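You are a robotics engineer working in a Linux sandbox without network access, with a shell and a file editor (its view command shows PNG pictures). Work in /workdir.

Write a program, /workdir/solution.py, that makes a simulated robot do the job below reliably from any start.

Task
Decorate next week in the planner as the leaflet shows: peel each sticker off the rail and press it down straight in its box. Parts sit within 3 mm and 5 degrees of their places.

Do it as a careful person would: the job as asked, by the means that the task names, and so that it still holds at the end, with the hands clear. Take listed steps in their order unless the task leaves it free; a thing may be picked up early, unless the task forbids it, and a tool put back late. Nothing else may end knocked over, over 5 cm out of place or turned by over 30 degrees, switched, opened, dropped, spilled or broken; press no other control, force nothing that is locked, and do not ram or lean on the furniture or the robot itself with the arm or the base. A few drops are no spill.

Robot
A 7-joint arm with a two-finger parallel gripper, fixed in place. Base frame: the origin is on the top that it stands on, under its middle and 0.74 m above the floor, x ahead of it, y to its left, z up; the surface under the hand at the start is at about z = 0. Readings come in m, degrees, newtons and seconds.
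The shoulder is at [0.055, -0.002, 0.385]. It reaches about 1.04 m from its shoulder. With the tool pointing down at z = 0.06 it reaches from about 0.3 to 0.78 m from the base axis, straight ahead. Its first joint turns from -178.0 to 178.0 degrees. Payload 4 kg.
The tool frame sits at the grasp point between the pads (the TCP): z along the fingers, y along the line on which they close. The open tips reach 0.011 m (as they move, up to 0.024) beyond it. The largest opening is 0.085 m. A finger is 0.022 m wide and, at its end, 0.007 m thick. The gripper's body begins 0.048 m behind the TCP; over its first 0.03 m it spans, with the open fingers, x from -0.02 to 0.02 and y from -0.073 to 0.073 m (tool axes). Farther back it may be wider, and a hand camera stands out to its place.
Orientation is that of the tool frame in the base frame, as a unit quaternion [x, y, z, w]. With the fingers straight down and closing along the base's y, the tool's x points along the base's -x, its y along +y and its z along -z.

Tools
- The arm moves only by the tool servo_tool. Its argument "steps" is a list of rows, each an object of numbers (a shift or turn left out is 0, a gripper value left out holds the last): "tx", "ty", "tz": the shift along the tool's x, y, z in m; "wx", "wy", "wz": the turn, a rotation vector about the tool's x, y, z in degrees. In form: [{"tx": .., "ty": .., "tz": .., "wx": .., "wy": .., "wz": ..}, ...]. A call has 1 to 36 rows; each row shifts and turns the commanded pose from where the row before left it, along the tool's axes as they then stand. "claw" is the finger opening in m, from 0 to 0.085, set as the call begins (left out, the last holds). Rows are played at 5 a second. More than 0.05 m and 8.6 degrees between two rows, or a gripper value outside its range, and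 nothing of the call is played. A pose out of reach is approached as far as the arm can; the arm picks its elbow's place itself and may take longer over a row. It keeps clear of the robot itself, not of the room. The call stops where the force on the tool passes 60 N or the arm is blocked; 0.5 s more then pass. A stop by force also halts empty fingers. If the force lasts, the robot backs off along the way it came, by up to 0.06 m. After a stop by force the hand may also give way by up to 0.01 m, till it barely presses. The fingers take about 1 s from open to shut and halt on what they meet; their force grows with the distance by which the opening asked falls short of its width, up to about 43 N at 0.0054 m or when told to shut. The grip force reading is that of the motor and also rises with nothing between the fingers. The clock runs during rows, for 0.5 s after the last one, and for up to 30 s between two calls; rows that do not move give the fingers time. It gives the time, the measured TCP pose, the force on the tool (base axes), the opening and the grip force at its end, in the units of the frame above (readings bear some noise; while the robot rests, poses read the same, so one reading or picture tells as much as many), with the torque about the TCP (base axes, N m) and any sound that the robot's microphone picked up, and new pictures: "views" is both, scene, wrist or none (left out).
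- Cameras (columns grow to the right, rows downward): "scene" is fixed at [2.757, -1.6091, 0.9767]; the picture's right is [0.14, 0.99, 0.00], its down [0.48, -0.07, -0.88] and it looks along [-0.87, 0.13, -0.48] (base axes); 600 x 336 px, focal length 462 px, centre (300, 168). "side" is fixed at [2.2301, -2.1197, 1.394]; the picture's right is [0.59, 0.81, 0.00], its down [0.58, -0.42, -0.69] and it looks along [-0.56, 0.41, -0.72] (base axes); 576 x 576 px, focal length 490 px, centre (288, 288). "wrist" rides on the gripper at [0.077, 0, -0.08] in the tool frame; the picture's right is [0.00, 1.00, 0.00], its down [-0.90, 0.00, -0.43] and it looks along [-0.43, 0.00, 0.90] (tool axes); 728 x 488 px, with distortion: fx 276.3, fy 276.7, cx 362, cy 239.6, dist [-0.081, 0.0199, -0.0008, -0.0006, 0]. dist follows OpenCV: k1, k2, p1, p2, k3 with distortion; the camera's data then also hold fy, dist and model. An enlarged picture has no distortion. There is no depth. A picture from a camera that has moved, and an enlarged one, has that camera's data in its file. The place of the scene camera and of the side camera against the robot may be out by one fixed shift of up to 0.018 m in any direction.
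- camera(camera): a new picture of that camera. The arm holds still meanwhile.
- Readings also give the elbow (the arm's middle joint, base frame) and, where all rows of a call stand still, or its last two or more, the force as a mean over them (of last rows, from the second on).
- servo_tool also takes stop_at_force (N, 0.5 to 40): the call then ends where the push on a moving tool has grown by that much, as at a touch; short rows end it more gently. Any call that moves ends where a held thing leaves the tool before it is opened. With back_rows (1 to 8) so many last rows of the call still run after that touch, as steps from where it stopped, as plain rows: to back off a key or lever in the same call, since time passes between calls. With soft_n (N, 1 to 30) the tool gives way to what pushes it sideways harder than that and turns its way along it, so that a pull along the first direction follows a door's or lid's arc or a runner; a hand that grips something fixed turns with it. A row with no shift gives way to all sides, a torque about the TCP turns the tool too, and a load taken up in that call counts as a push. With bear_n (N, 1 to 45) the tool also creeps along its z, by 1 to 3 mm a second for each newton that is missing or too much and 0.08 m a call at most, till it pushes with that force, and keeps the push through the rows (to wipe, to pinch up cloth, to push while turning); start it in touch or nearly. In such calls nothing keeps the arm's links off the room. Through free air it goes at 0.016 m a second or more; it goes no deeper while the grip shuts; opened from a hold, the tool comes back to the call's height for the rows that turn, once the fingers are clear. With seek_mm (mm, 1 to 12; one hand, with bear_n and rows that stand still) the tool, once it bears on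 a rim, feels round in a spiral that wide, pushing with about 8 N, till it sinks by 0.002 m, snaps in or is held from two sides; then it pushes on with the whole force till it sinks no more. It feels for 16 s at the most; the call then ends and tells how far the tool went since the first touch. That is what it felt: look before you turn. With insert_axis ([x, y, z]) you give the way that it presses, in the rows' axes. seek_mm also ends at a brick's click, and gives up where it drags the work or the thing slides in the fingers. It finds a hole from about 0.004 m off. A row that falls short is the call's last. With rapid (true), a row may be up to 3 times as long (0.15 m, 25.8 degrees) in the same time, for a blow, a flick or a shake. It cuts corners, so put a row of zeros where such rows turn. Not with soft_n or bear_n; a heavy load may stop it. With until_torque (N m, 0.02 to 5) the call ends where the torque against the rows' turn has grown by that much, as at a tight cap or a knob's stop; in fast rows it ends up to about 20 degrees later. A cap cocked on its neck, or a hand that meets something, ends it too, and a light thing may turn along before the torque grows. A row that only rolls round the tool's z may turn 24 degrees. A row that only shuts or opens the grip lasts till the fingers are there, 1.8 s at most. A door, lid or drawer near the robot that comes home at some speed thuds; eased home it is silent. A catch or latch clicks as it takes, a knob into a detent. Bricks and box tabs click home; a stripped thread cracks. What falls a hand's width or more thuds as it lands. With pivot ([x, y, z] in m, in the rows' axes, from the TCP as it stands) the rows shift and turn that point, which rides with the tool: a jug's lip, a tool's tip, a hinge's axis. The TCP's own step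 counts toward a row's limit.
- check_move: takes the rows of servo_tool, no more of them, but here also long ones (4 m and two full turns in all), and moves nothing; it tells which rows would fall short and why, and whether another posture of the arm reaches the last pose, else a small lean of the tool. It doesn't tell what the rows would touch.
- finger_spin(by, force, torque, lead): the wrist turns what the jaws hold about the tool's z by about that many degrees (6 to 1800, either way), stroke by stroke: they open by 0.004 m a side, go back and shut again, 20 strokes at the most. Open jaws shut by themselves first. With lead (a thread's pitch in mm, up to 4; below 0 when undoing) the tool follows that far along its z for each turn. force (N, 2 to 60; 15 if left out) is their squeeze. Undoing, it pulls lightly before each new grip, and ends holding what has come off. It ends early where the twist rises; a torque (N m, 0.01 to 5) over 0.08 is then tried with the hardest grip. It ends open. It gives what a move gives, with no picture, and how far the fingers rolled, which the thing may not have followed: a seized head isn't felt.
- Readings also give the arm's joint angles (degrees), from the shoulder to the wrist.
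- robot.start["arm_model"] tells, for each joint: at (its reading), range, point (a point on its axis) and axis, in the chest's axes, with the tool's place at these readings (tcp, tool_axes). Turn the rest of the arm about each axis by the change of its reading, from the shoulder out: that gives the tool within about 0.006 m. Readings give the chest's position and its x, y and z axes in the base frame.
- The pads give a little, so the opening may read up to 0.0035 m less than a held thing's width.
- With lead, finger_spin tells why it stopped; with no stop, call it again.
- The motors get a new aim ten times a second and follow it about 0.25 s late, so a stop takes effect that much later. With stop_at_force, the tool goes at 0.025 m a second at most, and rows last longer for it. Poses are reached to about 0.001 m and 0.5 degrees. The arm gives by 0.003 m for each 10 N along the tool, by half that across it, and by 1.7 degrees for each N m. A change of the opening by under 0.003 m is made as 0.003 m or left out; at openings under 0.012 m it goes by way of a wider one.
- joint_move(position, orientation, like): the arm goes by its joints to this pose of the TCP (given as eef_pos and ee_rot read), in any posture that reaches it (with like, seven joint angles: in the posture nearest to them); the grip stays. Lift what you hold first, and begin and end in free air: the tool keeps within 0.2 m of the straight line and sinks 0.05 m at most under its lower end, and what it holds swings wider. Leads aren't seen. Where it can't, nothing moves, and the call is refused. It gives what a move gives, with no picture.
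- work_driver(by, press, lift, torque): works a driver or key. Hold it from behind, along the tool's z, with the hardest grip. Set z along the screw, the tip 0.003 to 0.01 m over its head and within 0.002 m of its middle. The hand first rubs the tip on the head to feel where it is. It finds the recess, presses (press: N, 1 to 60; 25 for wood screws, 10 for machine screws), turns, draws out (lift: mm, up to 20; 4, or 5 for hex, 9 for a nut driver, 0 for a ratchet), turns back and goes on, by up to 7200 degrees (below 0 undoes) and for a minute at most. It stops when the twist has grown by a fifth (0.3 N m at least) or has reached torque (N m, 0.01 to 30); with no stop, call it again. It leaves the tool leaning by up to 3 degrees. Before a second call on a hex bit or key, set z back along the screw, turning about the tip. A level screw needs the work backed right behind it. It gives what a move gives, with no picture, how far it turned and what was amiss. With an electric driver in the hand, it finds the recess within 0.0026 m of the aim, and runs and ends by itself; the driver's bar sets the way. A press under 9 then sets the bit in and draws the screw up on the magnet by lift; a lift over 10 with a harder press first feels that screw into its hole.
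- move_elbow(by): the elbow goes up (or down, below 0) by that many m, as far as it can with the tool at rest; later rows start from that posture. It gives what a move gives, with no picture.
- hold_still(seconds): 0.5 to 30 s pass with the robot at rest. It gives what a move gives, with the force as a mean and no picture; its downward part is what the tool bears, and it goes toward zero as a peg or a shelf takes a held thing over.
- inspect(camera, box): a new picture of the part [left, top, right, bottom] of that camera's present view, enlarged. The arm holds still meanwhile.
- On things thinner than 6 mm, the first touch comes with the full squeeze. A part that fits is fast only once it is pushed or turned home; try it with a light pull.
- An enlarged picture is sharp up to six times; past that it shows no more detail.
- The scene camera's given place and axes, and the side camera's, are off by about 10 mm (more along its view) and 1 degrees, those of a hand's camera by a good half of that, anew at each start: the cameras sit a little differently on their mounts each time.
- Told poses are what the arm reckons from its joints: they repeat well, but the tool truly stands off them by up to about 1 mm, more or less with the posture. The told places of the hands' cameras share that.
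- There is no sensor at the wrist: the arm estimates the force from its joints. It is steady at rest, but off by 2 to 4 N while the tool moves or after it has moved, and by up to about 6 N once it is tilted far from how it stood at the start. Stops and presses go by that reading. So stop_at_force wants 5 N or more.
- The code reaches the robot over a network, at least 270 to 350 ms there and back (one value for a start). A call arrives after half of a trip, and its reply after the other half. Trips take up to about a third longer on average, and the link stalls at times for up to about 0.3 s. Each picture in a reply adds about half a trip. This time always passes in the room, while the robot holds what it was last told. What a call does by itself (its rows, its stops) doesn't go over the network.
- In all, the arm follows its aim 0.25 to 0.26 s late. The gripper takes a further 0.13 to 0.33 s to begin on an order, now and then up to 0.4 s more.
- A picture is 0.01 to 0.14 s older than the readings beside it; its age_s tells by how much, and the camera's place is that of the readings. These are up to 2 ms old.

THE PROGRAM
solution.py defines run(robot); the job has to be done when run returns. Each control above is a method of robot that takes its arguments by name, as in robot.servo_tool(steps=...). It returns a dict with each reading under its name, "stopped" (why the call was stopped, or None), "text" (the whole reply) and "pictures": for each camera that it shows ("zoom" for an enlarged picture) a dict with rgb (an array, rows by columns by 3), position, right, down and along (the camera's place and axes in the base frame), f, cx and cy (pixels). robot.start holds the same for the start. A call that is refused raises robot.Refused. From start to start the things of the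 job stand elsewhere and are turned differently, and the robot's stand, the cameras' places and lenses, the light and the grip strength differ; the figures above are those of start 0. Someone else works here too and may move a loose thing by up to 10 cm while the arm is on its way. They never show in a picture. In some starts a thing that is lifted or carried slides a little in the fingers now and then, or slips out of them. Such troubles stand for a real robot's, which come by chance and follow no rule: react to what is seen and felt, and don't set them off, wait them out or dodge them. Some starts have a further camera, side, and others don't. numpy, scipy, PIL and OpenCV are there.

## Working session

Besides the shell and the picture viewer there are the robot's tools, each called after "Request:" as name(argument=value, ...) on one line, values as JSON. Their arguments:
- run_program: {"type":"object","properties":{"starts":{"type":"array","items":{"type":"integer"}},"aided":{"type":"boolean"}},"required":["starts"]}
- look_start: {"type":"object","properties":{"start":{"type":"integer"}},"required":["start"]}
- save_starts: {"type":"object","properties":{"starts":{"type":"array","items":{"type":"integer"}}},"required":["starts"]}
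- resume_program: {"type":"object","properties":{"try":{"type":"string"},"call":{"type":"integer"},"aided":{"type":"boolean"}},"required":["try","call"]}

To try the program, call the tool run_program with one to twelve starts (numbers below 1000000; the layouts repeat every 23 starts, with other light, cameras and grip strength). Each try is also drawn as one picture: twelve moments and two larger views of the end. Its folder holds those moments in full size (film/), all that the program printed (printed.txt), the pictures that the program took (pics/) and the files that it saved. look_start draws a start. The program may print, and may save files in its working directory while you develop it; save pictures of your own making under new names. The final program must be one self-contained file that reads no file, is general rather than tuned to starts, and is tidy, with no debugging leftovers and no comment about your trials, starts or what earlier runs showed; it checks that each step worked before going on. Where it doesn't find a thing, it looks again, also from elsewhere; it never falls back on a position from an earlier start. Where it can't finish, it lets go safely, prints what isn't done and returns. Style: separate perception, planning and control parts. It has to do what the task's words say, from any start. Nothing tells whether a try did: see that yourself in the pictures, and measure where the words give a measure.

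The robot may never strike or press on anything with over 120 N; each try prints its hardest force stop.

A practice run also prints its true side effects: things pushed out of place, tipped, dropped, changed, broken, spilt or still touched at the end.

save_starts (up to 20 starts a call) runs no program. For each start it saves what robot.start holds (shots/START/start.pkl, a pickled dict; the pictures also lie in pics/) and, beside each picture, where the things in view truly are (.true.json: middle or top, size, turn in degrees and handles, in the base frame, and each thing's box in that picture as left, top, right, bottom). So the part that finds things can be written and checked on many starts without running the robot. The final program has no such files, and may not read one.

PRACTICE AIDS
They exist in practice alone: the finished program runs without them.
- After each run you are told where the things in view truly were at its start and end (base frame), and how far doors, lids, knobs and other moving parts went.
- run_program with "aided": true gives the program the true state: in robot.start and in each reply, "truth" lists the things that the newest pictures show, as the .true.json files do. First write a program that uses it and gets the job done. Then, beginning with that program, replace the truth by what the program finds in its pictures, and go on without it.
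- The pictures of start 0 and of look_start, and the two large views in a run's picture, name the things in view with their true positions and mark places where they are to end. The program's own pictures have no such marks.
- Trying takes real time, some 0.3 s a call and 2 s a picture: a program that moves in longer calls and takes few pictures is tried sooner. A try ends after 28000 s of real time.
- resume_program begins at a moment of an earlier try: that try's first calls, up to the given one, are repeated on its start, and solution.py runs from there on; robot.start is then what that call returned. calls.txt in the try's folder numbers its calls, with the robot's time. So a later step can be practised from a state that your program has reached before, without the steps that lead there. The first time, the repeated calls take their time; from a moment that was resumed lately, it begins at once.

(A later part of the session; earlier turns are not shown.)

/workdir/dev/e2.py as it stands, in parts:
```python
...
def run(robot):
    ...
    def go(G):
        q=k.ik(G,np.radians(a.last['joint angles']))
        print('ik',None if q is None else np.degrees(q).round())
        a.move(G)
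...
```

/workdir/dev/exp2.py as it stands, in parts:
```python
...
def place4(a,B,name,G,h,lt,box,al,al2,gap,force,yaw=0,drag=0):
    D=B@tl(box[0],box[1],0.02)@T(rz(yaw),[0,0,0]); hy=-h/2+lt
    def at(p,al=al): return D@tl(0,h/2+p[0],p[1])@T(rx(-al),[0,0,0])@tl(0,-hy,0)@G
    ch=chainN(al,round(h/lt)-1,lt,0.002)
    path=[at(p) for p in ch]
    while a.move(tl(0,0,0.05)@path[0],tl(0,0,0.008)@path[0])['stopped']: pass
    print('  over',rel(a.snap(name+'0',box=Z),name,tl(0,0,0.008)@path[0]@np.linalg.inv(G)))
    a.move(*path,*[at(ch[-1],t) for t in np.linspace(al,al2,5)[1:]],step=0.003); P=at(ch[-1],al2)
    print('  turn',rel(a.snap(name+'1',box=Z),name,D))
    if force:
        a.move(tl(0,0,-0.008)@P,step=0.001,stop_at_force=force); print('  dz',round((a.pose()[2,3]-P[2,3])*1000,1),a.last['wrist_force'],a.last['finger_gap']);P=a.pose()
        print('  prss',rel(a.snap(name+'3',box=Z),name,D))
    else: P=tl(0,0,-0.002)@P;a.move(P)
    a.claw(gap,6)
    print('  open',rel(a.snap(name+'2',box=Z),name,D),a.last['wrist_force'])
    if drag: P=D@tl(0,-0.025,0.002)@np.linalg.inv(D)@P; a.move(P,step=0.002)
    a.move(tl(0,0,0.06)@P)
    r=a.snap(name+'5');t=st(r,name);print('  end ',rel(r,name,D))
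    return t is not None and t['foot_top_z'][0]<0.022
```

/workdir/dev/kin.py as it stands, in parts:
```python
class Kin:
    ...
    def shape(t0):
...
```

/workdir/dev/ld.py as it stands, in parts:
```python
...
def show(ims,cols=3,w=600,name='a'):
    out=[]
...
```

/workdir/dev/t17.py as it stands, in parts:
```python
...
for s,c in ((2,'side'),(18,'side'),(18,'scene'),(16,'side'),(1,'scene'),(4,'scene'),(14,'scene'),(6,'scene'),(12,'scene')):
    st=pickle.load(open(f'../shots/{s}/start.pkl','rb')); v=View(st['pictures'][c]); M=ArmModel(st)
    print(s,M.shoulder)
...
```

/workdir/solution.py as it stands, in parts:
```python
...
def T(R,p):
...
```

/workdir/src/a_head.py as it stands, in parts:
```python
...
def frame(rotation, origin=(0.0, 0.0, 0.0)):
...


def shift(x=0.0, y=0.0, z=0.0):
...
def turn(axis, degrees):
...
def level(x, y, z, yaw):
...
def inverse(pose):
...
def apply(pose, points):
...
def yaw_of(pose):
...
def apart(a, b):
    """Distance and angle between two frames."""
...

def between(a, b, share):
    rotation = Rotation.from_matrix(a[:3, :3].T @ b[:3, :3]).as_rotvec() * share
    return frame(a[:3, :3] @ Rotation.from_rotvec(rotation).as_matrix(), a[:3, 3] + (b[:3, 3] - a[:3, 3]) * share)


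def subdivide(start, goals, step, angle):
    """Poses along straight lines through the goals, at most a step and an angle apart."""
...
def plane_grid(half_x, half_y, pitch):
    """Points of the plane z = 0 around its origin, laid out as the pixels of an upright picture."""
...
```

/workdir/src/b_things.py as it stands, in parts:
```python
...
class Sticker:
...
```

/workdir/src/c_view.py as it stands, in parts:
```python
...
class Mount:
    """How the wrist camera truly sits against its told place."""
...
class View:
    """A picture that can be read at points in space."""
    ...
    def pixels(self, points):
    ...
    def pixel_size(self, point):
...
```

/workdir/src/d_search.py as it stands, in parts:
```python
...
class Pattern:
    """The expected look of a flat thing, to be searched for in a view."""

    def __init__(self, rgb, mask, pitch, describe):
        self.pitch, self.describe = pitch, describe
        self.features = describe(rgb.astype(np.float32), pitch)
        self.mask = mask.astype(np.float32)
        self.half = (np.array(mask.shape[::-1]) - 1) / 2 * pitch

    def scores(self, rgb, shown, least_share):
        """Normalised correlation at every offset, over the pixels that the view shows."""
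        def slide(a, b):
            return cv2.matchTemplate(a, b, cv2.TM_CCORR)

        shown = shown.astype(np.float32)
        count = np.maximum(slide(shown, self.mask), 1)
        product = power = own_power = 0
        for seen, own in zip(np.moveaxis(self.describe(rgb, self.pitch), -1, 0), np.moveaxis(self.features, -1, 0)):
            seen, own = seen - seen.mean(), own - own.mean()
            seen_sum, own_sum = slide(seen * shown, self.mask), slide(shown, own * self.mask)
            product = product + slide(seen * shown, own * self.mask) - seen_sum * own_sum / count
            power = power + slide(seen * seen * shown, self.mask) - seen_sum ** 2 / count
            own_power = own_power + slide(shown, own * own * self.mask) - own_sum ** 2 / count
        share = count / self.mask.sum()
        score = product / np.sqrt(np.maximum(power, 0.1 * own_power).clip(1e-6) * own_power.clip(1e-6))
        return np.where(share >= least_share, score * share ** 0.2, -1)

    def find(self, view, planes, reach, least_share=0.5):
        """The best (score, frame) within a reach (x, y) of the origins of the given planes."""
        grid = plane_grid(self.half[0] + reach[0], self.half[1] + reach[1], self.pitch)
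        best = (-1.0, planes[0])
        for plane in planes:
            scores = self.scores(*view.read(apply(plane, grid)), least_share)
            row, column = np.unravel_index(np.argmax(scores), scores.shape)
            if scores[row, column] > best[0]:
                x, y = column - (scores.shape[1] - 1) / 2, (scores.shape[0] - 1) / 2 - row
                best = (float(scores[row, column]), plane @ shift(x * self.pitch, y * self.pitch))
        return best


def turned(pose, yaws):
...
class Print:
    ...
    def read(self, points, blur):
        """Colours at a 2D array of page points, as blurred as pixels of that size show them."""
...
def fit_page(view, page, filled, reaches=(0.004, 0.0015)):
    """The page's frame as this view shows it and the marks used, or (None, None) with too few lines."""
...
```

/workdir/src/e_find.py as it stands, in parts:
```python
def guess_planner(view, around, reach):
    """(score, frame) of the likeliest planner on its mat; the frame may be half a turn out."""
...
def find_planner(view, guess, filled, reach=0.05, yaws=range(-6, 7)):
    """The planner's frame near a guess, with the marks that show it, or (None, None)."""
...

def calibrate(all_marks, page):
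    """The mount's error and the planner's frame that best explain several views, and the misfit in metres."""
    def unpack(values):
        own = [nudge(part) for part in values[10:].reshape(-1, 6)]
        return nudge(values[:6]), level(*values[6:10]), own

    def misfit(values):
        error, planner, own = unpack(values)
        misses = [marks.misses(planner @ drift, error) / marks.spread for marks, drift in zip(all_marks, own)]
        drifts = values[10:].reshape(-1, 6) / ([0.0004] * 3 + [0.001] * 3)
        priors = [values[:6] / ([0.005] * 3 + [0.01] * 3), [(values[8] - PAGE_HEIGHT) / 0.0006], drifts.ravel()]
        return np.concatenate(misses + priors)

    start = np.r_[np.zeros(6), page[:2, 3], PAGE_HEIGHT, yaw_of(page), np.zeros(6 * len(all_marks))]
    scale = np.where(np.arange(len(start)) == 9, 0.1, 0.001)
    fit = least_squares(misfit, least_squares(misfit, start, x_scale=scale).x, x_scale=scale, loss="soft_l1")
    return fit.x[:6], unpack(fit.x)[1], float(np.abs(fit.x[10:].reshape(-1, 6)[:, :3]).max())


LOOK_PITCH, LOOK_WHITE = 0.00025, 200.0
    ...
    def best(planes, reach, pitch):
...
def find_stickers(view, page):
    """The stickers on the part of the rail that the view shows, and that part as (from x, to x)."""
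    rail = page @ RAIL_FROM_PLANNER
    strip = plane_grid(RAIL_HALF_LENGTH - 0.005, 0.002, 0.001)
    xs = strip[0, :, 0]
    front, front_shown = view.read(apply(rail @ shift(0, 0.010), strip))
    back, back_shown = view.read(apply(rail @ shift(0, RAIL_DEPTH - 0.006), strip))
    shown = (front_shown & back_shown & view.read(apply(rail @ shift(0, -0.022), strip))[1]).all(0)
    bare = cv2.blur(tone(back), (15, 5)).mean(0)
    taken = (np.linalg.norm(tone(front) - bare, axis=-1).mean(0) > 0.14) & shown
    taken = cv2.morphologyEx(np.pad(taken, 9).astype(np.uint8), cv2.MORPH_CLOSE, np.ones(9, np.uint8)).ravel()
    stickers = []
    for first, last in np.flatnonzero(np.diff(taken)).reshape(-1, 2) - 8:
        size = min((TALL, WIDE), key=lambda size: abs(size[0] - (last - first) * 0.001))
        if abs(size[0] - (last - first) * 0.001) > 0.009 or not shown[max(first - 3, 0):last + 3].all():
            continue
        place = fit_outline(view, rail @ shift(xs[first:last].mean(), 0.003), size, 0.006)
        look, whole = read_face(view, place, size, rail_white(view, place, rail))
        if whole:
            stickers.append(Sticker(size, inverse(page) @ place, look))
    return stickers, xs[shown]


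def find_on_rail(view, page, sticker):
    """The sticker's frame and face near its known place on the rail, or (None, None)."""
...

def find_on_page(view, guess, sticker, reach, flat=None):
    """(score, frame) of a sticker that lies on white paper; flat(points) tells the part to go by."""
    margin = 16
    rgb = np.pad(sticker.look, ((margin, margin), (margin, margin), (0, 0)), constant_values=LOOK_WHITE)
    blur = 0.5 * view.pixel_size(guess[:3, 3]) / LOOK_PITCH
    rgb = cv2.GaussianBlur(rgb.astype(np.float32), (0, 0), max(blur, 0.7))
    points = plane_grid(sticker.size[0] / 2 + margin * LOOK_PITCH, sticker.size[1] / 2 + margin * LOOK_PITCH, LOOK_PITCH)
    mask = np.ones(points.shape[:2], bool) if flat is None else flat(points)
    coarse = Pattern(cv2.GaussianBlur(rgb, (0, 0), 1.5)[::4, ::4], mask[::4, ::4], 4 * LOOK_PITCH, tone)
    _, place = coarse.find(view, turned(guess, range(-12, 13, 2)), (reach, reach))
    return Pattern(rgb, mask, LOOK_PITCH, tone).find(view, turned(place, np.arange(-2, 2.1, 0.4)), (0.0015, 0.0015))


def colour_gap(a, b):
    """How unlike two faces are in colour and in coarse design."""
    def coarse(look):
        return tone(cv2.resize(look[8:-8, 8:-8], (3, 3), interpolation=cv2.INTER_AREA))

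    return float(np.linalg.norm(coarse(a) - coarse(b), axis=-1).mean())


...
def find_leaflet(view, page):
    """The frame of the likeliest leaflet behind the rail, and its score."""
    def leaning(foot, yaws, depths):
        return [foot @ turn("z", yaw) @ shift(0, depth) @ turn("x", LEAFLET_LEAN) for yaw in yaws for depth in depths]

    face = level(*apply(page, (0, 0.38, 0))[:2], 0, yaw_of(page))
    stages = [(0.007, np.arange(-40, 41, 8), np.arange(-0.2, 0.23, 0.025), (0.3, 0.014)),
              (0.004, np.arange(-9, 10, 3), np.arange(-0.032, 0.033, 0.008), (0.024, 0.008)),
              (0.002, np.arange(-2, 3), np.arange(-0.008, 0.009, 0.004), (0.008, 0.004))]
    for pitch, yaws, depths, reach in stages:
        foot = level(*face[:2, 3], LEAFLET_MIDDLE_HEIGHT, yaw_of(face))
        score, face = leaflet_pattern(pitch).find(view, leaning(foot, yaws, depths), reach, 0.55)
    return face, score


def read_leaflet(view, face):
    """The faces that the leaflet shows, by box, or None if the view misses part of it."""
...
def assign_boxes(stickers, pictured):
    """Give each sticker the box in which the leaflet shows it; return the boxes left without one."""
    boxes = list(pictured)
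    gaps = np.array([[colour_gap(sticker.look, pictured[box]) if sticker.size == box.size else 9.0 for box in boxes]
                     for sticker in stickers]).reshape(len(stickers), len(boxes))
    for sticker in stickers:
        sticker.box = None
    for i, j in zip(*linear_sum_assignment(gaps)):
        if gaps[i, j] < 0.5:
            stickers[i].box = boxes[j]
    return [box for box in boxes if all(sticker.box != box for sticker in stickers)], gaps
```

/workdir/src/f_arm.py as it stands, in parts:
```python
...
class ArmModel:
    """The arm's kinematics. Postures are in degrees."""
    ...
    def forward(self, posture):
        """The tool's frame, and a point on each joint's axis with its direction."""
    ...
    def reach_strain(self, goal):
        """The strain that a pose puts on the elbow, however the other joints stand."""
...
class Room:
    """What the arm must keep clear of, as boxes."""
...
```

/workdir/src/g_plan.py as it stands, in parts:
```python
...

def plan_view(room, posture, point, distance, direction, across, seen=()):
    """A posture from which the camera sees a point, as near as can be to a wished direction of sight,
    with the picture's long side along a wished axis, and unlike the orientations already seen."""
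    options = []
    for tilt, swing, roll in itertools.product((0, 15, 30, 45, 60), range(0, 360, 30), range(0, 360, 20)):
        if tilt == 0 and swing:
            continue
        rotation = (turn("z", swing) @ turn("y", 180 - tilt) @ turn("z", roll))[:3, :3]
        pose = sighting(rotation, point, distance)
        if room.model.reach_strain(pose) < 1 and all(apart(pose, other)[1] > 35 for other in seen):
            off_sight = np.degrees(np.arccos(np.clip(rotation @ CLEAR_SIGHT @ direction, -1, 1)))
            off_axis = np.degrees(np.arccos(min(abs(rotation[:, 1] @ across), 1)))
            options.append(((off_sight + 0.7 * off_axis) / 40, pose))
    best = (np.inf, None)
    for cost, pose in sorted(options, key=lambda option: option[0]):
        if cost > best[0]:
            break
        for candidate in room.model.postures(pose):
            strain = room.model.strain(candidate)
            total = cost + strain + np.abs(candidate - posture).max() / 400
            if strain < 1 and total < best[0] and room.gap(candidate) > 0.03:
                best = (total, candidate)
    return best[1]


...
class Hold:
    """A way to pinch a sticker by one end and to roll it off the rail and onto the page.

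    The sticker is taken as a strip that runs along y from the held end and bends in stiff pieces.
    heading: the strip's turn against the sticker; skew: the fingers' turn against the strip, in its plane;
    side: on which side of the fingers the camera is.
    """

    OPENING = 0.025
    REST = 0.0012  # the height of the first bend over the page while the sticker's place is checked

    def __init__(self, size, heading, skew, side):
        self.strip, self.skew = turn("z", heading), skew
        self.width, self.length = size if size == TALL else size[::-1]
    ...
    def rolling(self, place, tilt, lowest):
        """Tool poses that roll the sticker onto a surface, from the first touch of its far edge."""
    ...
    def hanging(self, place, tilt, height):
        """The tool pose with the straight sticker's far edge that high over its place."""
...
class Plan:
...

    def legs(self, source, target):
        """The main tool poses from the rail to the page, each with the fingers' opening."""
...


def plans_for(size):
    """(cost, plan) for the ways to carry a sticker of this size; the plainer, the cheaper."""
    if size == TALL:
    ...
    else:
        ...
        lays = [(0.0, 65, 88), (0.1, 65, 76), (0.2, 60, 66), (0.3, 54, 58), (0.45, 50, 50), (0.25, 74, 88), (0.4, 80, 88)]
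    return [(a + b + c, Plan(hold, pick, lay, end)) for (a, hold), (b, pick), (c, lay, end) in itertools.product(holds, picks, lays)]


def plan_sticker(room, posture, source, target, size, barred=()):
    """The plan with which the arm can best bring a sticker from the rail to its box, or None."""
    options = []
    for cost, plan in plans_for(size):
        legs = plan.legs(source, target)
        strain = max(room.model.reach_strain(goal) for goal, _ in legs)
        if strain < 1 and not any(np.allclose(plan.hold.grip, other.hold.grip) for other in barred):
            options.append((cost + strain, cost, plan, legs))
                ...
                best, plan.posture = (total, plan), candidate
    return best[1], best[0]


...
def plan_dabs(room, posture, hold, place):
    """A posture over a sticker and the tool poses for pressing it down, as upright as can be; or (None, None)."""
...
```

```bash
cd /workdir; python3 -c "
import pickle,numpy as np
a=pickle.load(open('runs/017_start16/v0.pkl','rb'))['pic'];b=pickle.load(open('runs/017_start16/z0.pkl','rb'))['pic']
for p in a,b: print({k:(v if k!='rgb' else v.shape) for k,v in p.items()})"
cat > src/h_hand.py <<'EOF'


# ======================================================================================================
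# Control
# ======================================================================================================

class Trouble(Exception):
    """A step has not worked."""


class Hand:
    """The arm with its gripper and camera, commanded by tool poses."""

    ROWS_PER_CALL = 36

    def __init__(self, robot):
        self.robot, self.reading = robot, robot.start
        self.model, self.mount = ArmModel(robot.start), Mount()
        self.aim = self.pose

    @property
    def pose(self):
        return frame(Rotation.from_quat(self.reading["ee_rot"]).as_matrix(), self.reading["eef_pos"])

    @property
    def posture(self):
        return np.array(self.reading["joint angles"], float)

    @property
    def opening(self):
        return float(self.reading["finger_gap"])

    def _origin(self):
        """Where the next rows count from: the aim, drawn toward the reading so that errors do not add up."""
        return between(self.aim, self.pose, 0.5)

    def _play(self, poses, **options):
        """Play one row per pose; return whether force or a blockage has stopped the arm."""
        rows = []
        for start, end in zip([self._origin()] + poses, poses):
            step = inverse(start) @ end
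            values = np.r_[step[:3, 3], Rotation.from_matrix(step[:3, :3]).as_rotvec(degrees=True)]
            rows.append(dict(zip(("tx", "ty", "tz", "wx", "wy", "wz"), values.tolist())))
        self.reading = self.robot.servo_tool(steps=rows, **options)
        stop = self.reading["stopped"]
        self.aim = poses[-1] if not stop and self._is_at(poses[-1]) else self.pose
        return bool(stop) and "left the tool" not in stop

    def _is_at(self, goal):
        distance, angle = apart(self.pose, goal)
        return distance < 0.003 and angle < 2

    def move(self, goals, step=0.03, **options):
        """Go through tool poses along straight lines."""
        poses, setbacks = subdivide(self._origin(), goals, step, 7), 0
        while poses:
            part = poses[:self.ROWS_PER_CALL]
            if self._play(part, **options):
                raise Trouble("something is in the hand's way")
            if self._is_at(part[-1]):
                poses = poses[len(part):]
                continue
            setbacks += 1
            if setbacks > 3:
                raise Trouble("the arm does not reach a pose")
            nearest = np.argmin([np.dot(apart(self.pose, pose), (1, 0.002)) for pose in part])
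            poses = subdivide(self._origin(), poses[min(nearest + 1, len(part) - 1):], step, 7)

    def rise(self, height):
        """Go straight up to a height, or as far toward it as the arm reaches."""
        climb = height - self.pose[2, 3]
        if climb > 0:
            self._play(subdivide(self._origin(), [shift(z=climb) @ self.pose], 0.02, 7))

    def travel(self, room, posture):
        """Go through free air to a posture."""
        route = room.route(self.posture, posture)
        if route is None:
            raise Trouble("there is no free way for the arm")
        for stop in route:
            goal = self.model.forward(stop)[0]
            self.reading = self.robot.joint_move(position=goal[:3, 3].tolist(), like=stop.tolist(),
                                                 orientation=Rotation.from_matrix(goal[:3, :3]).as_quat().tolist())
            self.aim = goal if self._is_at(goal) else self.pose
            if self.reading["stopped"] and "left the tool" not in self.reading["stopped"]:
                raise Trouble("something is in the arm's way")

    def grip(self, opening):
        self.reading = self.robot.servo_tool(steps=[{"tx": 0.0}] * 6, claw=opening)

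    def press(self, contact, force):
        """Push straight down until the force is felt at the height of the contact pose."""
        for _ in range(3):
            felt = self._play(subdivide(self._origin(), [shift(z=-0.008) @ contact], 0.0012, 7), stop_at_force=force)
            if not felt:
                break
            if self.pose[2, 3] < contact[2, 3] + 0.002:
                return
        raise Trouble("the page is not felt where it should be")

    def look(self, point=None, span=0.0):
        """A new view from the wrist camera; with a point, an enlarged one of the span around it."""
        picture = self.robot.camera(camera="wrist")["pictures"]["wrist"]
        view = View(picture, self.mount, self.pose, self.opening)
        if point is None:
            return view
        middle, half = view.pixels(np.asarray(point)), span / 2 / view.pixel_size(point)
        box = np.clip([middle - half, middle + half], 0, view.rgb.shape[1::-1]).astype(int).ravel().tolist()
        return View(self.robot.inspect(camera="wrist", box=box)["pictures"]["zoom"], self.mount, self.pose, self.opening)
EOF
cat > src/i_job.py <<'EOF'


DOWN = np.array([0.0, 0.0, -1.0])


def slanted(pose, heading, slant):
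    """A downward direction, slanted toward a heading in the given frame."""
    return (pose @ turn("z", heading) @ turn("y", -slant))[:3, :3] @ DOWN


class Job:
    SAFE_HEIGHT = 0.42
    PRESS_FORCE, GUARD_FORCE = 10.0, 12.0
    GOOD_LAY = (0.0008, 1.2)  # distance and angle from its box at which a sticker is let go
    GOOD_END = (0.003, 5.0)

    def __init__(self, robot):
        self.hand = Hand(robot)
        self.failures = (Trouble, robot.Refused)
        self.start_pictures = robot.start["pictures"]
        self.page = None
        self.pictured = {}  # the leaflet's faces by box
        self.on_rail, self.in_hand, self.on_page = [], None, []
        self.results = {}  # by box: how far its sticker lies from it

    @property
    def filled(self):
        return [sticker.box for sticker in self.on_page]

    def room(self, without=None):
        return Room(self.hand.model, self.page, [sticker for sticker in self.on_rail if sticker is not without])

    def view_from(self, point, distance, direction, across=None, near=None, span=None):
        """Take the camera to see a point and look; None if the arm cannot."""
        room = self.room()
        posture = plan_view(room, self.hand.posture if near is None else near, point, distance, direction, across)
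        if posture is None:
            return None
        self.hand.travel(room, posture)
        return self.hand.look() if span is None else self.hand.look(point, span)

    # -------------------------------------------------------------------------------------------- survey

    def search_spots(self):
        """Frames over which to look for the planner, the likeliest first."""
        if self.page is not None:
            return [self.page @ level(x, 0, 0, yaw) for x, yaw in ((0, 0), (0.1, 45), (-0.1, 90))]
        hand, guesses = self.hand, []
        for name, picture in self.start_pictures.items():
            view = View(picture, None, hand.model.tool, hand.opening) if name == "wrist" else View(picture)
            score, guess = guess_planner(view, (0.4, 0.0), 0.7)
            guesses.append((score - 0.2 * (name == "scene"), guess))
        around = [turn("z", heading) @ level(0.5, 0, PAGE_HEIGHT, 90) for heading in (0, -45, 45, -75, 75)]
        return [guess for _, guess in sorted(guesses, key=lambda item: -item[0])] + around

    def locate_planner(self):
        """Find the planner from high above."""
        spots = self.search_spots()
        self.hand.rise(self.SAFE_HEIGHT if self.page is None else 0.2)
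        for spot in spots:
            view = self.view_from(spot[:3, 3], 0.5, DOWN, spot[:3, 0])
            page = view and spot_planner(view, spot[:2, 3], self.filled)
            if page is not None:
                self.page = level(*page[:2, 3], PAGE_HEIGHT if self.page is None else self.page[2, 3], yaw_of(page))
                return
        raise Trouble("the planner is not found")

    def calibrate_camera(self):
        """Learn how the wrist camera sits from views of the pages from several sides."""
        for _ in range(3):
            self.locate_planner()
            all_marks = []
            for i in range(5):
                across = (self.page @ turn("z", 45 * i))[:3, 0]
                view = self.view_from(self.page[:3, 3], 0.26, slanted(self.page, 144 * i, 25), across)
                marks = view and find_planner(view, self.page, self.filled)[1]
                if marks:
                    all_marks.append(marks)
            if len(all_marks) >= 4:
                values, page, misfit = calibrate(all_marks, self.page)
                if misfit < 0.002:
                    self.hand.mount.values, self.page = values, page
                    return
        raise Trouble("the views of the planner do not agree")

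    def study_leaflet(self, attempt):
        """Read the leaflet; each attempt begins from another side."""
        middle = self.page @ shift(0, 0.38, LEAFLET_MIDDLE_HEIGHT - PAGE_HEIGHT)
        sides = [(0.42, 90, 50), (0.5, 70, 35), (0.5, 110, 35), (0.55, 90, 20)]
        for distance, heading, slant in np.roll(sides, -attempt, 0):
            view = self.view_from(middle[:3, 3], distance, slanted(middle, heading, slant), middle[:3, 0])
            face = view and find_leaflet(view, self.page)
            pictured = None if face is None else read_leaflet(view, face)
            if pictured:
                self.pictured = pictured
                return
        raise Trouble("the leaflet cannot be read")

    def study_rail(self):
        """Find the stickers on the rail and their boxes; return whether the two match one to one."""
        wanted = {box: face for box, face in self.pictured.items() if box not in self.filled}
        rail, found, left = self.page @ RAIL_FROM_PLANNER, [], list(wanted)
        for x, distance in ((-0.17, 0.32), (0.17, 0.32), (0.0, 0.4), (0.26, 0.28), (-0.26, 0.28)):
            view = self.view_from(apply(rail, (x, 0, 0)), distance, DOWN, rail[:3, 0])
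            for sticker in find_stickers(view, self.page) if view else []:
                if all(apart(sticker.place, other.place)[0] > 0.02 for other in found):
                    found.append(sticker)
            left = assign_boxes(found, wanted)
            if not left:
                break
        self.on_rail = found
        return not left and all(sticker.box for sticker in found)

    def survey(self):
        self.calibrate_camera()
        for attempt in range(3):
            if attempt:
                self.find_planner_again()
            self.study_leaflet(attempt)
            if self.study_rail():
                return

    def find_planner_again(self):
        """Find the planner anew, as it may have been moved."""
        self.locate_planner()
        view = self.view_from(self.page[:3, 3], 0.3, DOWN, self.page[:3, 0])
        page = view and find_planner(view, self.page, self.filled)[0]
        if page is not None:
            self.page = level(*page[:2, 3], self.page[2, 3], yaw_of(page))

    # ------------------------------------------------------------------------------------------ one sticker

    def peel(self, sticker, barred):
        """Pinch a sticker's end and roll it off the rail; return the plan for it."""
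        hand = self.hand
        plan = plan_sticker(self.room(without=sticker), hand.posture, self.page @ sticker.place,
                            self.page @ sticker.box.place, plans_for(sticker.size, barred))
        if plan is None:
            raise Trouble("the arm has no way to carry it")
        hold, tilt = plan.hold, plan.pick_tilt
        barred.append(hold)
        view = self.view_from((self.page @ sticker.place)[:3, 3], 0.2, DOWN, near=plan.posture, span=0.11)
        source, look = find_on_rail(view, self.page, sticker) if view else (None, None)
        if source is None:
            raise Trouble("it is not where it was on the rail")
        sticker.look = look
        before = hold.before(source, tilt)
        hand.travel(self.room(), plan.posture)
        hand.grip(hold.OPENING)
        try:
            hand.move([shift(z=0.05) @ before, before], 0.01, stop_at_force=self.GUARD_FORCE)
            if not is_on_rail(hand.look(), source, sticker):
                raise Trouble("it has moved")
            hand.move([hold.pose(source, tilt)], 0.005, stop_at_force=self.GUARD_FORCE)
        except self.failures:
            hand.move([shift(z=max(hand.pose[2, 3] - before[2, 3], 0)) @ before, shift(z=0.05) @ before], 0.01)
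            raise
        hand.grip(0.0)
        hand.move(hold.rolling(source, tilt, 0.0)[::-1] + [hold.hanging(source, tilt, 0.025)], 0.004)
        if hand.opening < 0.0002:
            hand.rise(0.2)
            raise Trouble("the fingers are empty")
        self.on_rail.remove(sticker)
        self.in_hand = sticker
        return plan

    def lay(self, sticker, plan):
        """Roll the held sticker into its box, again and again until it lies well; return its aimed place."""
        hand, hold, box = self.hand, plan.hold, sticker.box
        hand.move([hold.hanging(self.page @ box.place, plan.lay_tilt, 0.08)])
        page, _ = fit_page(hand.look(), self.page, self.filled)
        if page is None:
            raise Trouble("the planner has moved")
        place = flattened(page @ box.place, self.page[2, 3])
        for tries_left in range(3, -1, -1):
            path = plan.laying(place)
            hand.move(path[:1])
            hand.move(path[1:], 0.003)
            error = offset_in_box(hand.look(), self.page, self.filled, sticker, hold.lying)
            if error is not None and (within(error, self.GOOD_LAY) or not tries_left):
                return place
            hand.move(path[::-1], 0.003)
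            if error is None:
                raise Trouble("it is not seen in its box")
            place = place @ inverse(error)

    def release(self, sticker, plan, place):
        """Make the sticker fast at its first bend, draw the fingers off its end, and see where it lies."""
        hand, hold = self.hand, plan.hold
        hand.press(hold.pose(place, plan.end_tilt), self.PRESS_FORCE)
        hand.grip(hold.PARTING)
        away, above = plan.leaving(place)
        hand.move([away], 0.002)
        hand.move([above])
        error = offset_in_box(hand.look(), self.page, self.filled, sticker)
        if error is None:
            raise Trouble("it has not stayed on the page")
        self.in_hand = None
        self.on_page.append(sticker)
        return error

    def press_down(self, sticker, hold, error):
        """Press each piece of the lying sticker with the shut fingers, and see where it ends."""
        hand, room = self.hand, self.room()
        posture, dabs = plan_dabs(room, hand.posture, hold, self.page @ sticker.box.place @ error)
        if posture is None:
            raise Trouble("the arm cannot press it")
        hand.grip(0.0)
        hand.travel(room, posture)
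        for dab in dabs:
            hand.move([shift(z=0.005) @ dab])
            hand.press(dab, self.PRESS_FORCE)
            hand.move([shift(z=0.005) @ dab])
        hand.move([shift(z=0.06) @ dabs[-1]])
        self.results[sticker.box] = offset_in_box(hand.look(), self.page, self.filled, sticker)

    def decorate(self):
        for sticker in sorted(self.on_rail, key=lambda sticker: sticker.size == WIDE):
            plan = self.peel(sticker, [])
            place = self.lay(sticker, plan)
            error = self.release(sticker, plan, place)
            self.press_down(sticker, plan.hold, error)


def run(robot):
    job = Job(robot)
    try:
        job.survey()
        job.decorate()
    except job.failures as trouble:
        print("Stopped:", trouble)
    job.hand.rise(0.25)
EOF
```

```text
{'position': array([0.4207, 0.0894, 0.2511]), 'right': array([ 0.5043,  0.8635, -0.0009]), 'down': array([ 0.8601, -0.5022,  0.0899]), 'along': array([ 0.0772, -0.046 , -0.996 ]), 'f': 276.3, 'cx': 362.0, 'cy': 239.6, 'fy': 276.7, 'dist': array([-0.081 ,  0.0199, -0.0008, -0.0006,  0.    ]), 'model': 'radial', 'age_s': 0.105, 'rgb': (488, 728, 3)}
{'position': array([0.4207, 0.089 , 0.2512]), 'right': array([ 0.5042,  0.8636, -0.0009]), 'down': array([ 0.8601, -0.5021,  0.0898]), 'along': array([ 0.0771, -0.046 , -0.996 ]), 'f': 465.2, 'cx': 363.0, 'cy': 435.2, 'age_s': 0.104, 'rgb': (485, 728, 3)}
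```

```bash
cd /workdir; python3 - <<'EOF'
import re
def sub(path, old, new):
    s=open(path).read(); assert s.count(old)==1,(path,old,s.count(old)); open(path,'w').write(s.replace(old,new))
sub('src/a_head.py','''def between(a, b, share):''','''def within(error, bounds):
    """Whether a small frame stays within a (distance, angle) of no change at all."""
    return bool(np.all(np.less(apart(np.eye(4), error), bounds)))


def flattened(pose, height):
    return level(*pose[:2, 3], height, yaw_of(pose))


def between(a, b, share):''')
sub('src/e_find.py','''def calibrate(all_marks, page):''','''def spot_planner(view, around, filled):
    """The planner's frame wherever a view from above shows it, or None."""
    _, guess = guess_planner(view, around, 0.36)
    return find_planner(view, guess, filled, 0.05, [*range(-8, 9), *range(172, 189)])[0]


def calibrate(all_marks, page):''')
sub('src/e_find.py','''    """The stickers on the part of the rail that the view shows, and that part as (from x, to x)."""''','''    """The stickers on the part of the rail that the view shows."""''')
sub('src/e_find.py','''    return stickers, xs[shown]''','''    return stickers''')
sub('src/e_find.py','''def find_on_page(view, guess, sticker, reach, flat=None):
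    """(score, frame) of a sticker that lies on white paper; flat(points) tells the part to go by."""
''','''def find_face(view, guess, sticker, reach, flat=None):
    """(score, frame) of a sticker that lies on white; flat(points) tells the part to go by."""
''')
sub('src/e_find.py','''def colour_gap(a, b):''','''def is_on_rail(view, place, sticker):
    """Whether a sticker still sits at this place."""
    def over_white(points):
        return (np.abs(points[..., :2]) < np.divide(sticker.size, 2)).all(-1) | (points[..., 1] > 0)

    score, seen = find_face(view, place, sticker, 0.008, over_white)
    return score > 0.5 and apart(seen, place)[0] < 0.005


def offset_in_box(view, page, filled, sticker, flat=None):
    """The frame of a sticker on the page against its box, or None if it is not seen there."""
    fitted, _ = fit_page(view, page, filled + [sticker.box])
    box = (page if fitted is None else fitted) @ sticker.box.place
    score, seen = find_face(view, box, sticker, 0.012, flat)
    return inverse(box) @ seen if score > 0.5 else None


def colour_gap(a, b):''')
sub('src/e_find.py','''    """The frame of the likeliest leaflet behind the rail, and its score."""''','''    """The frame of the leaflet behind the rail, or None."""''')
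sub('src/e_find.py','''    return face, score
''','''    return face if score > 0.6 else None
''')
sub('src/e_find.py','''for sticker in stickers)], gaps''','''for sticker in stickers)]''')
sub('src/g_plan.py','''def plan_view(room, posture, point, distance, direction, across, seen=()):
    """A posture from which the camera sees a point, as near as can be to a wished direction of sight,
    with the picture's long side along a wished axis, and unlike the orientations already seen."""''','''def plan_view(room, posture, point, distance, direction, across=None):
    """A posture near the given one from which the camera sees a point, as near as can be to a wished
    direction of sight and with the picture's long side along a wished axis; or None."""''')
sub('src/g_plan.py','''        if room.model.reach_strain(pose) < 1 and all(apart(pose, other)[1] > 35 for other in seen):''','''        if room.model.reach_strain(pose) < 1:''')
sub('src/g_plan.py','''            off_axis = np.degrees(np.arccos(min(abs(rotation[:, 1] @ across), 1)))''','''            off_axis = 0 if across is None else np.degrees(np.arccos(min(abs(rotation[:, 1] @ across), 1)))''')
sub('src/g_plan.py','''    OPENING = 0.025
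    REST = 0.0012  #''','''    OPENING, PARTING = 0.025, 0.013  # of the fingers: to take the sticker, and to let it go
    REST = 0.0008  #''')
s=open('src/g_plan.py').read()
a=s.index('    def legs(self, source, target):'); b=s.index('def plans_for(size):')
s=s[:a]+'''    def laying(self, place):
        """Tool poses that roll the sticker into a place and leave its held end standing."""
        hold = self.hold
        return ([hold.hanging(place, self.lay_tilt, 0.006)] + hold.rolling(place, self.lay_tilt, hold.REST)
                + [hold.pose(place, tilt, 0, hold.REST) for tilt in np.linspace(self.lay_tilt, self.end_tilt, 5)[1:]])

    def leaving(self, place):
        """Tool poses that draw the parted fingers off the sticker's end, and then up."""
        return [self.hold.pose(place, self.end_tilt, -0.02, up) for up in (0.002, 0.06)]

    def legs(self, source, target):
        """The main tool poses from the rail to the page, each with the fingers' opening."""
        hold = self.hold
        before = hold.before(source, self.pick_tilt)
        taking = [shift(z=0.05) @ before, before, hold.pose(source, self.pick_tilt)]
        holding = [hold.hanging(source, self.pick_tilt, 0.025), hold.hanging(target, self.lay_tilt, 0.08),
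                   hold.pose(target, self.lay_tilt, 0, hold.REST), hold.pose(target, self.end_tilt)]
        return ([(pose, hold.OPENING) for pose in taking] + [(pose, 0.0) for pose in holding]
                + [(pose, hold.PARTING) for pose in self.leaving(target)])


'''+s[b:]
s=s.replace('def plans_for(size):\n    """(cost, plan) for the ways to carry a sticker of this size; the plainer, the cheaper."""','def plans_for(size, tried=()):\n    """(cost, plan) for the ways to carry a sticker of this size; the plainer and the less tried, the cheaper."""')
s=s.replace('''    return [(a + b + c, Plan(hold''','''    holds = [(cost + 0.3 * sum(np.allclose(hold.grip, other.grip) for other in tried), hold) for cost, hold in holds]
    return [(a + b + c, Plan(hold''')
s=s.replace('def plan_sticker(room, posture, source, target, size, barred=()):','def plan_sticker(room, posture, source, target, plans):')
s=s.replace('for cost, plan in plans_for(size):','for cost, plan in plans:')
s=s.replace('if strain < 1 and not any(np.allclose(plan.hold.grip, other.hold.grip) for other in barred):','if strain < 1:')
s=s.replace('return best[1], best[0]','return best[1]')
open('src/g_plan.py','w').write(s)
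EOF
cat > src/build.sh <<'EOF'
#!/bin/bash
# build.sh [dev] [extra.py]
cd /workdir; cat src/[a-y]_*.py > solution.py
if [ "$1" = dev ]; then cat dev/harness.py >> solution.py; [ -n "$2" ] && cat $2 >> solution.py; fi
python3 -m py_compile solution.py && wc -l solution.py
EOF
chmod +x src/build.sh
cat > dev/harness.py <<'EOF'


# ---- dev harness
import pickle, time as _time, traceback
np.set_printoptions(precision=2, suppress=True, linewidth=170)
_LOG = open("log.txt", "w"); _S = dict(n=0, truth={}, pics=0, job=None, t=0, name='', t0=_time.time(), fresh=set())
def log(*a): print('[%d %.0fs]' % (_S['n'], _S['t']), *a, file=_LOG, flush=True)
def fmt(T): return 'None' if T is None else '(%.1f %.1f %.1f | %.1f)' % (*(T[:3, 3] * 1000), yaw_of(T))
class _Proxy:
    def __init__(s, r):
        s.r = r; s.start = r.start; s.Refused = r.Refused; s.note(r.start)
    def note(s, rep):
        _S['t'] = rep.get('time', _S['t'])
        if rep.get('truth'):
            _S['fresh'] = {t['name'] for t in rep['truth']}
            for t in rep['truth']: _S['truth'][t['name']] = t
    def __getattr__(s, k):
        f = getattr(s.r, k)
        def g(**kw):
            _S['n'] += 1
            try: rep = f(**kw)
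            except s.Refused as e:
                log('REFUSED', k, str(e)[:200]); raise
            s.note(rep)
            st = rep.get('stopped')
            if st and 'as much as was asked' not in st: log('STOP', k, st[:90], rep.get('wrist_force'))
            if 'sound' in rep.get('text', '') or 'thud' in rep.get('text', ''): log('SOUND', rep['text'][-200:].replace('\n', ' '))
            return rep
        return g
def true_page():
    t = _S['truth'].get('open weekly planner')
    if t: return level(*t['centre'][:2], 0.02, t['yaw'])
_NAMES = {'SAT row 3': 'blue', 'MON row 2': 'yellow', 'WED row 3': 'green', 'THU row 2': 'black', 'NOTES row 1': 'teal', 'SUN row 2': 'red', 'FRI row 1': 'pink', 'TUE row 1': 'brown', 'SAT-SUN strip': 'purple', 'MON-TUE strip': 'orange'}
def true_of(sticker):
    for n, t in _S['truth'].items():
        if sticker.box and n.startswith(_NAMES.get(sticker.box.name, '?')) and n in _S['fresh']: return t
def true_err(sticker):
    t, P = true_of(sticker), true_page()
    if t is None or P is None: return ''
    return 'TRUE ' + fmt(inverse(P @ sticker.box.place) @ level(*t['centre'], t['yaw'])) + ' tilt %g z %s' % (t['tilt'], np.round(np.array(t['foot_top_z']) * 1000))
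def wrap(owner, name, after=None, before=None):
    f = owner[name] if isinstance(owner, dict) else getattr(owner, name)
    def g(*a, **k):
        if before: before(*a, **k)
        r = f(*a, **k)
        if after: after(r, *a, **k)
        return r
    if isinstance(owner, dict): owner[name] = g
    else: setattr(owner, name, g)
G = globals()
_view_init = View.__init__
def _vi(s, picture, mount=None, tool=None, opening=0.0):
    _view_init(s, picture, mount, tool, opening); s.picture, s.opening, s.n = picture, opening, _S['n']
View.__init__ = _vi
def keep(view, tag, **extra):
    pic = dict(view.picture); pic['rgb'] = cv2.imencode('.png', pic['rgb'])[1]
    pickle.dump(dict(pic=pic, tool=view.tool, opening=view.opening, mount=view.mount.values, truth=[_S['truth'][n] for n in _S['fresh']], **extra), open('%03d_%s.pkl' % (view.n, tag), 'wb'))
def sd(s): return dict(size=s.size, place=s.place, look=s.look.astype(np.float16), box=s.box and s.box.name)
wrap(G, 'guess_planner', lambda r, *a: log('guess %.2f' % r[0], fmt(r[1])))
wrap(G, 'spot_planner', lambda r, v, *a: (log('spot', fmt(r), 'true', fmt(true_page())), keep(v, 'spot')))
wrap(G, 'find_planner', lambda r, v, g, *a: (log(' planner', fmt(r[0]), r[1] and len(r[1].rays)), r[0] is None and keep(v, 'noplanner', guess=g)))
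wrap(G, 'calibrate', lambda r, *a: log('calib', r[0] * 1000, fmt(r[1]), 'misfit %.1f' % (r[2] * 1000)))
wrap(G, 'find_leaflet', lambda r, v, p: (log('leaflet', fmt(None if r is None else inverse(p) @ r)), keep(v, 'leaflet', page=p)))
wrap(G, 'read_leaflet', lambda r, *a: log('read', r and len(r)))
wrap(G, 'find_stickers', lambda r, v, p: (log('rail', ' '.join('%.1f/%.1f/%.1f' % (s.place[0, 3] * 1000, s.place[1, 3] * 1000, yaw_of(s.place)) for s in r)), keep(v, 'rail', page=p)))
wrap(G, 'assign_boxes', lambda r, s, p: log('assign', [_NAMES.get(k.box and k.box.name) for k in s], 'left', [b.name for b in r][:3]))
wrap(G, 'plan_sticker', lambda p, *a: log('plan', p and '%d/%d side %d tilts %d/%d/%d' % (yaw_of(p.hold.strip), p.hold.skew, np.sign(p.hold.grip[0, 0]), p.pick_tilt, p.lay_tilt, p.end_tilt), p and np.round(p.posture)))
wrap(G, 'find_on_rail', lambda r, v, p, s: (log('on rail', fmt(None if r[0] is None else inverse(p) @ r[0])), keep(v, 'onrail', page=p, sticker=sd(s))))
wrap(G, 'find_face', lambda r, v, g, *a: _S.update(face='%.2f %s' % (r[0], fmt(inverse(g) @ r[1]))))
wrap(G, 'fit_page', lambda r, v, p, *a: _S.update(fit='None' if r[0] is None else fmt(inverse(p) @ r[0]) + ' n%d' % len(r[1].rays)))
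wrap(G, 'is_on_rail', lambda r, v, p, s: (log('still', r, _S['face']), keep(v, 'still', place=p, sticker=sd(s))))
wrap(G, 'offset_in_box', lambda r, v, p, f, s, flat=None: (log('laid ' if flat else 'lies ', _S['face'], true_err(s), 'page', _S['fit']), keep(v, 'laid' if flat else 'lies', page=p, filled=[b.name for b in f], sticker=sd(s), hold=flat and (yaw_of(flat.__self__.strip), flat.__self__.skew))))
wrap(Job, 'peel', lambda r, j, *a: log('peeled gap', j.hand.opening), lambda j, s, *a: log('=====', _NAMES.get(s.box.name), 'real %.0f' % (_time.time() - _S['t0'])))
wrap(Hand, 'press', lambda r, h, c, f: _S.setdefault('pr', []).append('%.1f/%.0f' % ((h.pose[2, 3] - c[2, 3]) * 1000, h.reading['wrist_force'][2])))
wrap(Job, 'press_down', lambda *a: log('presses', ' '.join(_S.pop('pr', []))))
wrap(Trouble, '__init__', before=lambda s, m: log('TROUBLE', m))
wrap(Job, '__init__', lambda r, j, *a: _S.update(job=j))
_run = run
def run(robot):
    try: _run(_Proxy(robot))
    except Exception:
        log(traceback.format_exc()); print(traceback.format_exc()[-400:])
    log('end real %.0f' % (_time.time() - _S['t0']))
EOF
cat >> dev/ld.py <<'EOF'
BX={b.name:b for b in BOXES}
def loadk(path):
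    d=pickle.load(open(path,'rb')); d['pic']['rgb']=cv2.imdecode(d['pic']['rgb'],1)
    m=Mount(); m.values=d['mount']; v=View(d['pic'],m,d['tool'],d['opening'])
    if 'sticker' in d:
        s=d['sticker']; d['sticker']=Sticker(s['size'],s['place'],s['look'].astype(np.float32),BX.get(s['box']))
    if 'filled' in d: d['filled']=[BX[n] for n in d['filled']]
    return v,d
def fmt(T): return 'None' if T is None else '(%.1f %.1f %.1f | %.1f)' % (*(T[:3, 3] * 1000), yaw_of(T))
EOF
src/build.sh dev
```

```text
1435 solution.py
```

Request:
run_program(starts=[0], aided=true)

```text
start 0: the program ran to its end; ended at 82 s after 30 calls; force stops 0; side effects: none; picture: runs/018_start0/film.png
truly, at the start (base frame, m): blue dotted sticker middle [0.204, -0.238, 0.079], turned 0.0 degrees; yellow sunflower sticker middle [0.265, -0.238, 0.079], turned 0.0 degrees; purple garland sticker middle [0.346, -0.239, 0.079], turned 0.0 degrees; green gingham sticker middle [0.427, -0.238, 0.079], turned 0.0 degrees; black night-flower sticker middle [0.488, -0.238, 0.079], turned 0.0 degrees; teal checklist sticker middle [0.549, -0.238, 0.079], turned 0.0 degrees; red pinstripe sticker middle [0.61, -0.238, 0.079], turned 0.0 degrees; orange striped sticker middle [0.692, -0.239, 0.079], turned 0.0 degrees; pink paw-print sticker middle [0.773, -0.238, 0.079], turned 0.0 degrees; brown leopard sticker middle [0.834, -0.238, 0.079], turned 0.0 degrees; open weekly planner middle [0.52, -0.402, 0.024], turned 0.0 degrees; sticker board middle [0.52, -0.36, 0.04], turned 0.0 degrees
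truly, at the end (base frame, m): blue dotted sticker middle [0.204, -0.238, 0.079], turned 0.0 degrees; yellow sunflower sticker middle [0.265, -0.238, 0.079], turned 0.0 degrees; purple garland sticker middle [0.346, -0.239, 0.079], turned 0.0 degrees; green gingham sticker middle [0.427, -0.238, 0.079], turned 0.0 degrees; black night-flower sticker middle [0.488, -0.238, 0.079], turned 0.0 degrees; teal checklist sticker middle [0.549, -0.238, 0.079], turned 0.0 degrees; red pinstripe sticker middle [0.61, -0.238, 0.079], turned 0.0 degrees; orange striped sticker middle [0.692, -0.239, 0.079], turned 0.0 degrees; pink paw-print sticker middle [0.773, -0.238, 0.079], turned 0.0 degrees; brown leopard sticker middle [0.834, -0.238, 0.079], turned 0.0 degrees; sticker board middle [0.52, -0.36, 0.04], turned 0.0 degrees; open weekly planner middle [0.52, -0.402, 0.024], turned 0.0 degrees
Stopped: it has moved
```

```bash
cd /workdir; cat runs/018_start0/log.txt; ls runs/018_start0/*.pkl
```

```text
[0 0s] guess 0.86 (448.0 -312.0 20.0 | 0.0)
[0 0s] guess 0.88 (508.0 -408.0 20.0 | 0.0)
[0 0s] guess 0.93 (484.0 -360.0 20.0 | 0.0)
[3 6s] guess 0.95 (520.0 -396.0 20.0 | 0.0)
[3 6s]  planner (520.3 -403.8 18.1 | 0.1) 133
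[3 6s] spot (520.3 -403.8 18.1 | 0.1) true (520.0 -402.0 20.0 | 0.0)
[5 11s]  planner (521.5 -402.2 18.4 | 0.0) 131
[7 16s]  planner (519.3 -400.2 17.5 | 0.2) 112
[9 21s]  planner (519.7 -400.5 17.2 | 0.1) 101
[11 29s]  planner (520.6 -402.2 17.8 | 0.2) 113
[13 33s]  planner (520.8 -402.4 17.7 | 0.0) 134
[13 33s] calib [ 2.87  0.08 -2.75 -4.53 -4.49 -0.07] (519.1 -401.6 20.4 | 0.0) misfit 0.3
[15 37s] leaflet (-5.1 378.5 104.2 | -4.0)
[15 37s] read 10
[17 44s] rail -316.0/162.7/0.3 -255.0/162.3/0.0 -173.7/161.7/0.0 -92.5/163.0/0.0 -31.3/163.2/0.0 29.8/163.2/0.0 89.3/162.8/-0.6 171.3/161.3/-0.9 253.0/163.3/0.0
[17 44s] assign ['blue', 'yellow', 'purple', 'green', 'black', 'teal', 'red', 'orange', 'pink'] left ['TUE row 1']
[20 51s] rail -254.0/162.2/0.9 -173.5/161.7/0.0 -92.5/163.5/0.3 -31.3/163.2/0.3 29.7/163.3/-0.3 89.0/162.8/0.0 172.0/161.7/-0.3 253.2/163.3/0.3 313.5/163.3/-1.2
[20 51s] assign ['blue', 'yellow', 'purple', 'green', 'black', 'teal', 'red', 'orange', 'pink', 'brown'] left []
[20 51s] ===== blue real 78
[20 51s] plan 0/45 side 1 tilts 35/65/88 [-100.   64.    0.   97.  -37.   81.  104.]
[24 66s] on rail (-315.7 164.1 59.0 | 0.0)
[28 77s] still False -1.00 (0.0 0.0 0.0 | -14.0)
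[28 77s] TROUBLE it has moved
[30 82s] end real 116
runs/018_start0/003_spot.pkl
runs/018_start0/015_leaflet.pkl
runs/018_start0/017_rail.pkl
runs/018_start0/020_rail.pkl
runs/018_start0/024_onrail.pkl
runs/018_start0/028_still.pkl
```

```bash
cd /workdir/dev; cat > t20.py <<'EOF'
exec(open('ld.py').read())
v,d=loadk(sys.argv[1])
im=v.rgb.copy(); im[v.clear==0]=im[v.clear==0]*0.6+np.array([90,0,0])
s=d['sticker']; P=d['place'] if 'place' in d else d['page']@s.box.place
c=v.pixels(apply(P,[(x*s.size[0]/2,y*s.size[1]/2,0) for x,y in((-1,-1),(1,-1),(1,1),(-1,1))]))
cv2.polylines(im,[np.round(c).astype(np.int32)],True,(0,255,0),1)
show([im],1,900)
EOF
python3 t20.py ../runs/018_start0/028_still.pkl
```

```text
(no output)
```

View /workdir/pics/a.png

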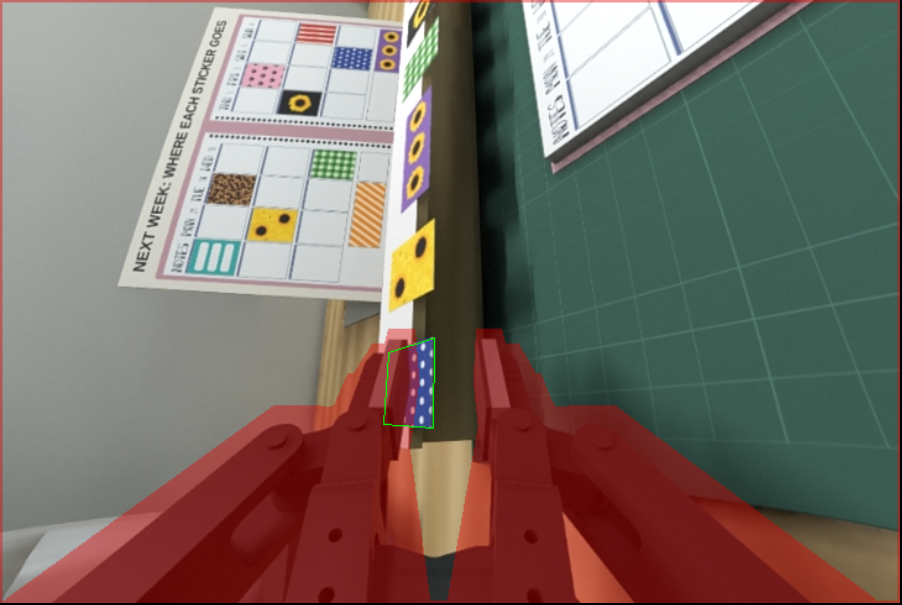

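```bash
cd /workdir; cat > dev/sub.py <<'EOF'
def sub(path, old, new):
    path='/workdir/'+path
    s=open(path).read(); assert s.count(old)==1,(path,old,s.count(old)); open(path,'w').write(s.replace(old,new))
def between_(path, a, b, new):
    path='/workdir/'+path
    s=open(path).read(); i=s.index(a); j=s.index(b,i) if b else len(s); open(path,'w').write(s[:i]+new+s[j:])
EOF
python3 - <<'EOF'
exec(open('/workdir/dev/sub.py').read())
between_('src/e_find.py','def find_face(','def offset_in_box','''def face_pattern(view, place, sticker, part=None, coarseness=1):
    """A sticker on white as the view would show it at a place; part(points) tells what to go by."""
    margin = 16
    rgb = np.pad(sticker.look, ((margin, margin), (margin, margin), (0, 0)), constant_values=LOOK_WHITE)
    blur = 0.5 * max(view.pixel_size(place[:3, 3]) / LOOK_PITCH, coarseness)
    rgb = cv2.GaussianBlur(rgb.astype(np.float32), (0, 0), blur)[::coarseness, ::coarseness]
    points = plane_grid(*(np.divide(sticker.size, 2) + margin * LOOK_PITCH), LOOK_PITCH)[::coarseness, ::coarseness]
    return Pattern(rgb, np.ones(points.shape[:2]) if part is None else part(points), coarseness * LOOK_PITCH, tone)


def is_on_rail(view, place, sticker):
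    """Whether what the fingers leave in sight of a sticker agrees with its sitting at this place."""
    def over_white(points):
        return (np.abs(points[..., :2]) < np.divide(sticker.size, 2)).all(-1) | (points[..., 1] > 0)

    score, _ = face_pattern(view, place, sticker, over_white, 4).find(view, [place], (0.003, 0.003), 0.1)
    return score > 0.35 or score == Pattern.HIDDEN


''')
between_('src/e_find.py','def offset_in_box(','def colour_gap','''def offset_in_box(view, page, filled, sticker, part=None):
    """The frame of a sticker on the page against its box, or None if it is not seen there."""
    fitted, _ = fit_page(view, page, filled + [sticker.box])
    seen = box = (page if fitted is None else fitted) @ sticker.box.place
    for coarseness, yaws, reach in ((4, range(-12, 13, 2), 0.012), (1, np.arange(-2, 2.1, 0.4), 0.0015)):
        pattern = face_pattern(view, box, sticker, part, coarseness)
        score, seen = pattern.find(view, turned(seen, yaws), (reach, reach), 0.3)
    return inverse(box) @ seen if score > 0.5 else None


''')
sub('src/d_search.py','''    def __init__(self, rgb, mask, pitch, describe):''','''    HIDDEN = -1.0  # the score of a place of which the view shows too little

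    def __init__(self, rgb, mask, pitch, describe):''')
sub('src/d_search.py','score * share ** 0.2, -1)','score * share ** 0.2, self.HIDDEN)')
sub('src/d_search.py','best = (-1.0, planes[0])','best = (self.HIDDEN, planes[0])')
sub('dev/harness.py','''wrap(G, 'find_face', lambda r, v, g, *a: _S.update(face='%.2f %s' % (r[0], fmt(inverse(g) @ r[1]))))''','''wrap(Pattern, 'find', lambda r, *a: _S.update(face='%.2f' % r[0]))''')
sub('dev/harness.py','''log('laid ' if flat else 'lies ', _S['face'], true_err(s)''','''log('laid ' if flat else 'lies ', _S['face'], fmt(r), true_err(s)''')
EOF
src/build.sh dev
```

```text
1436 solution.py
```

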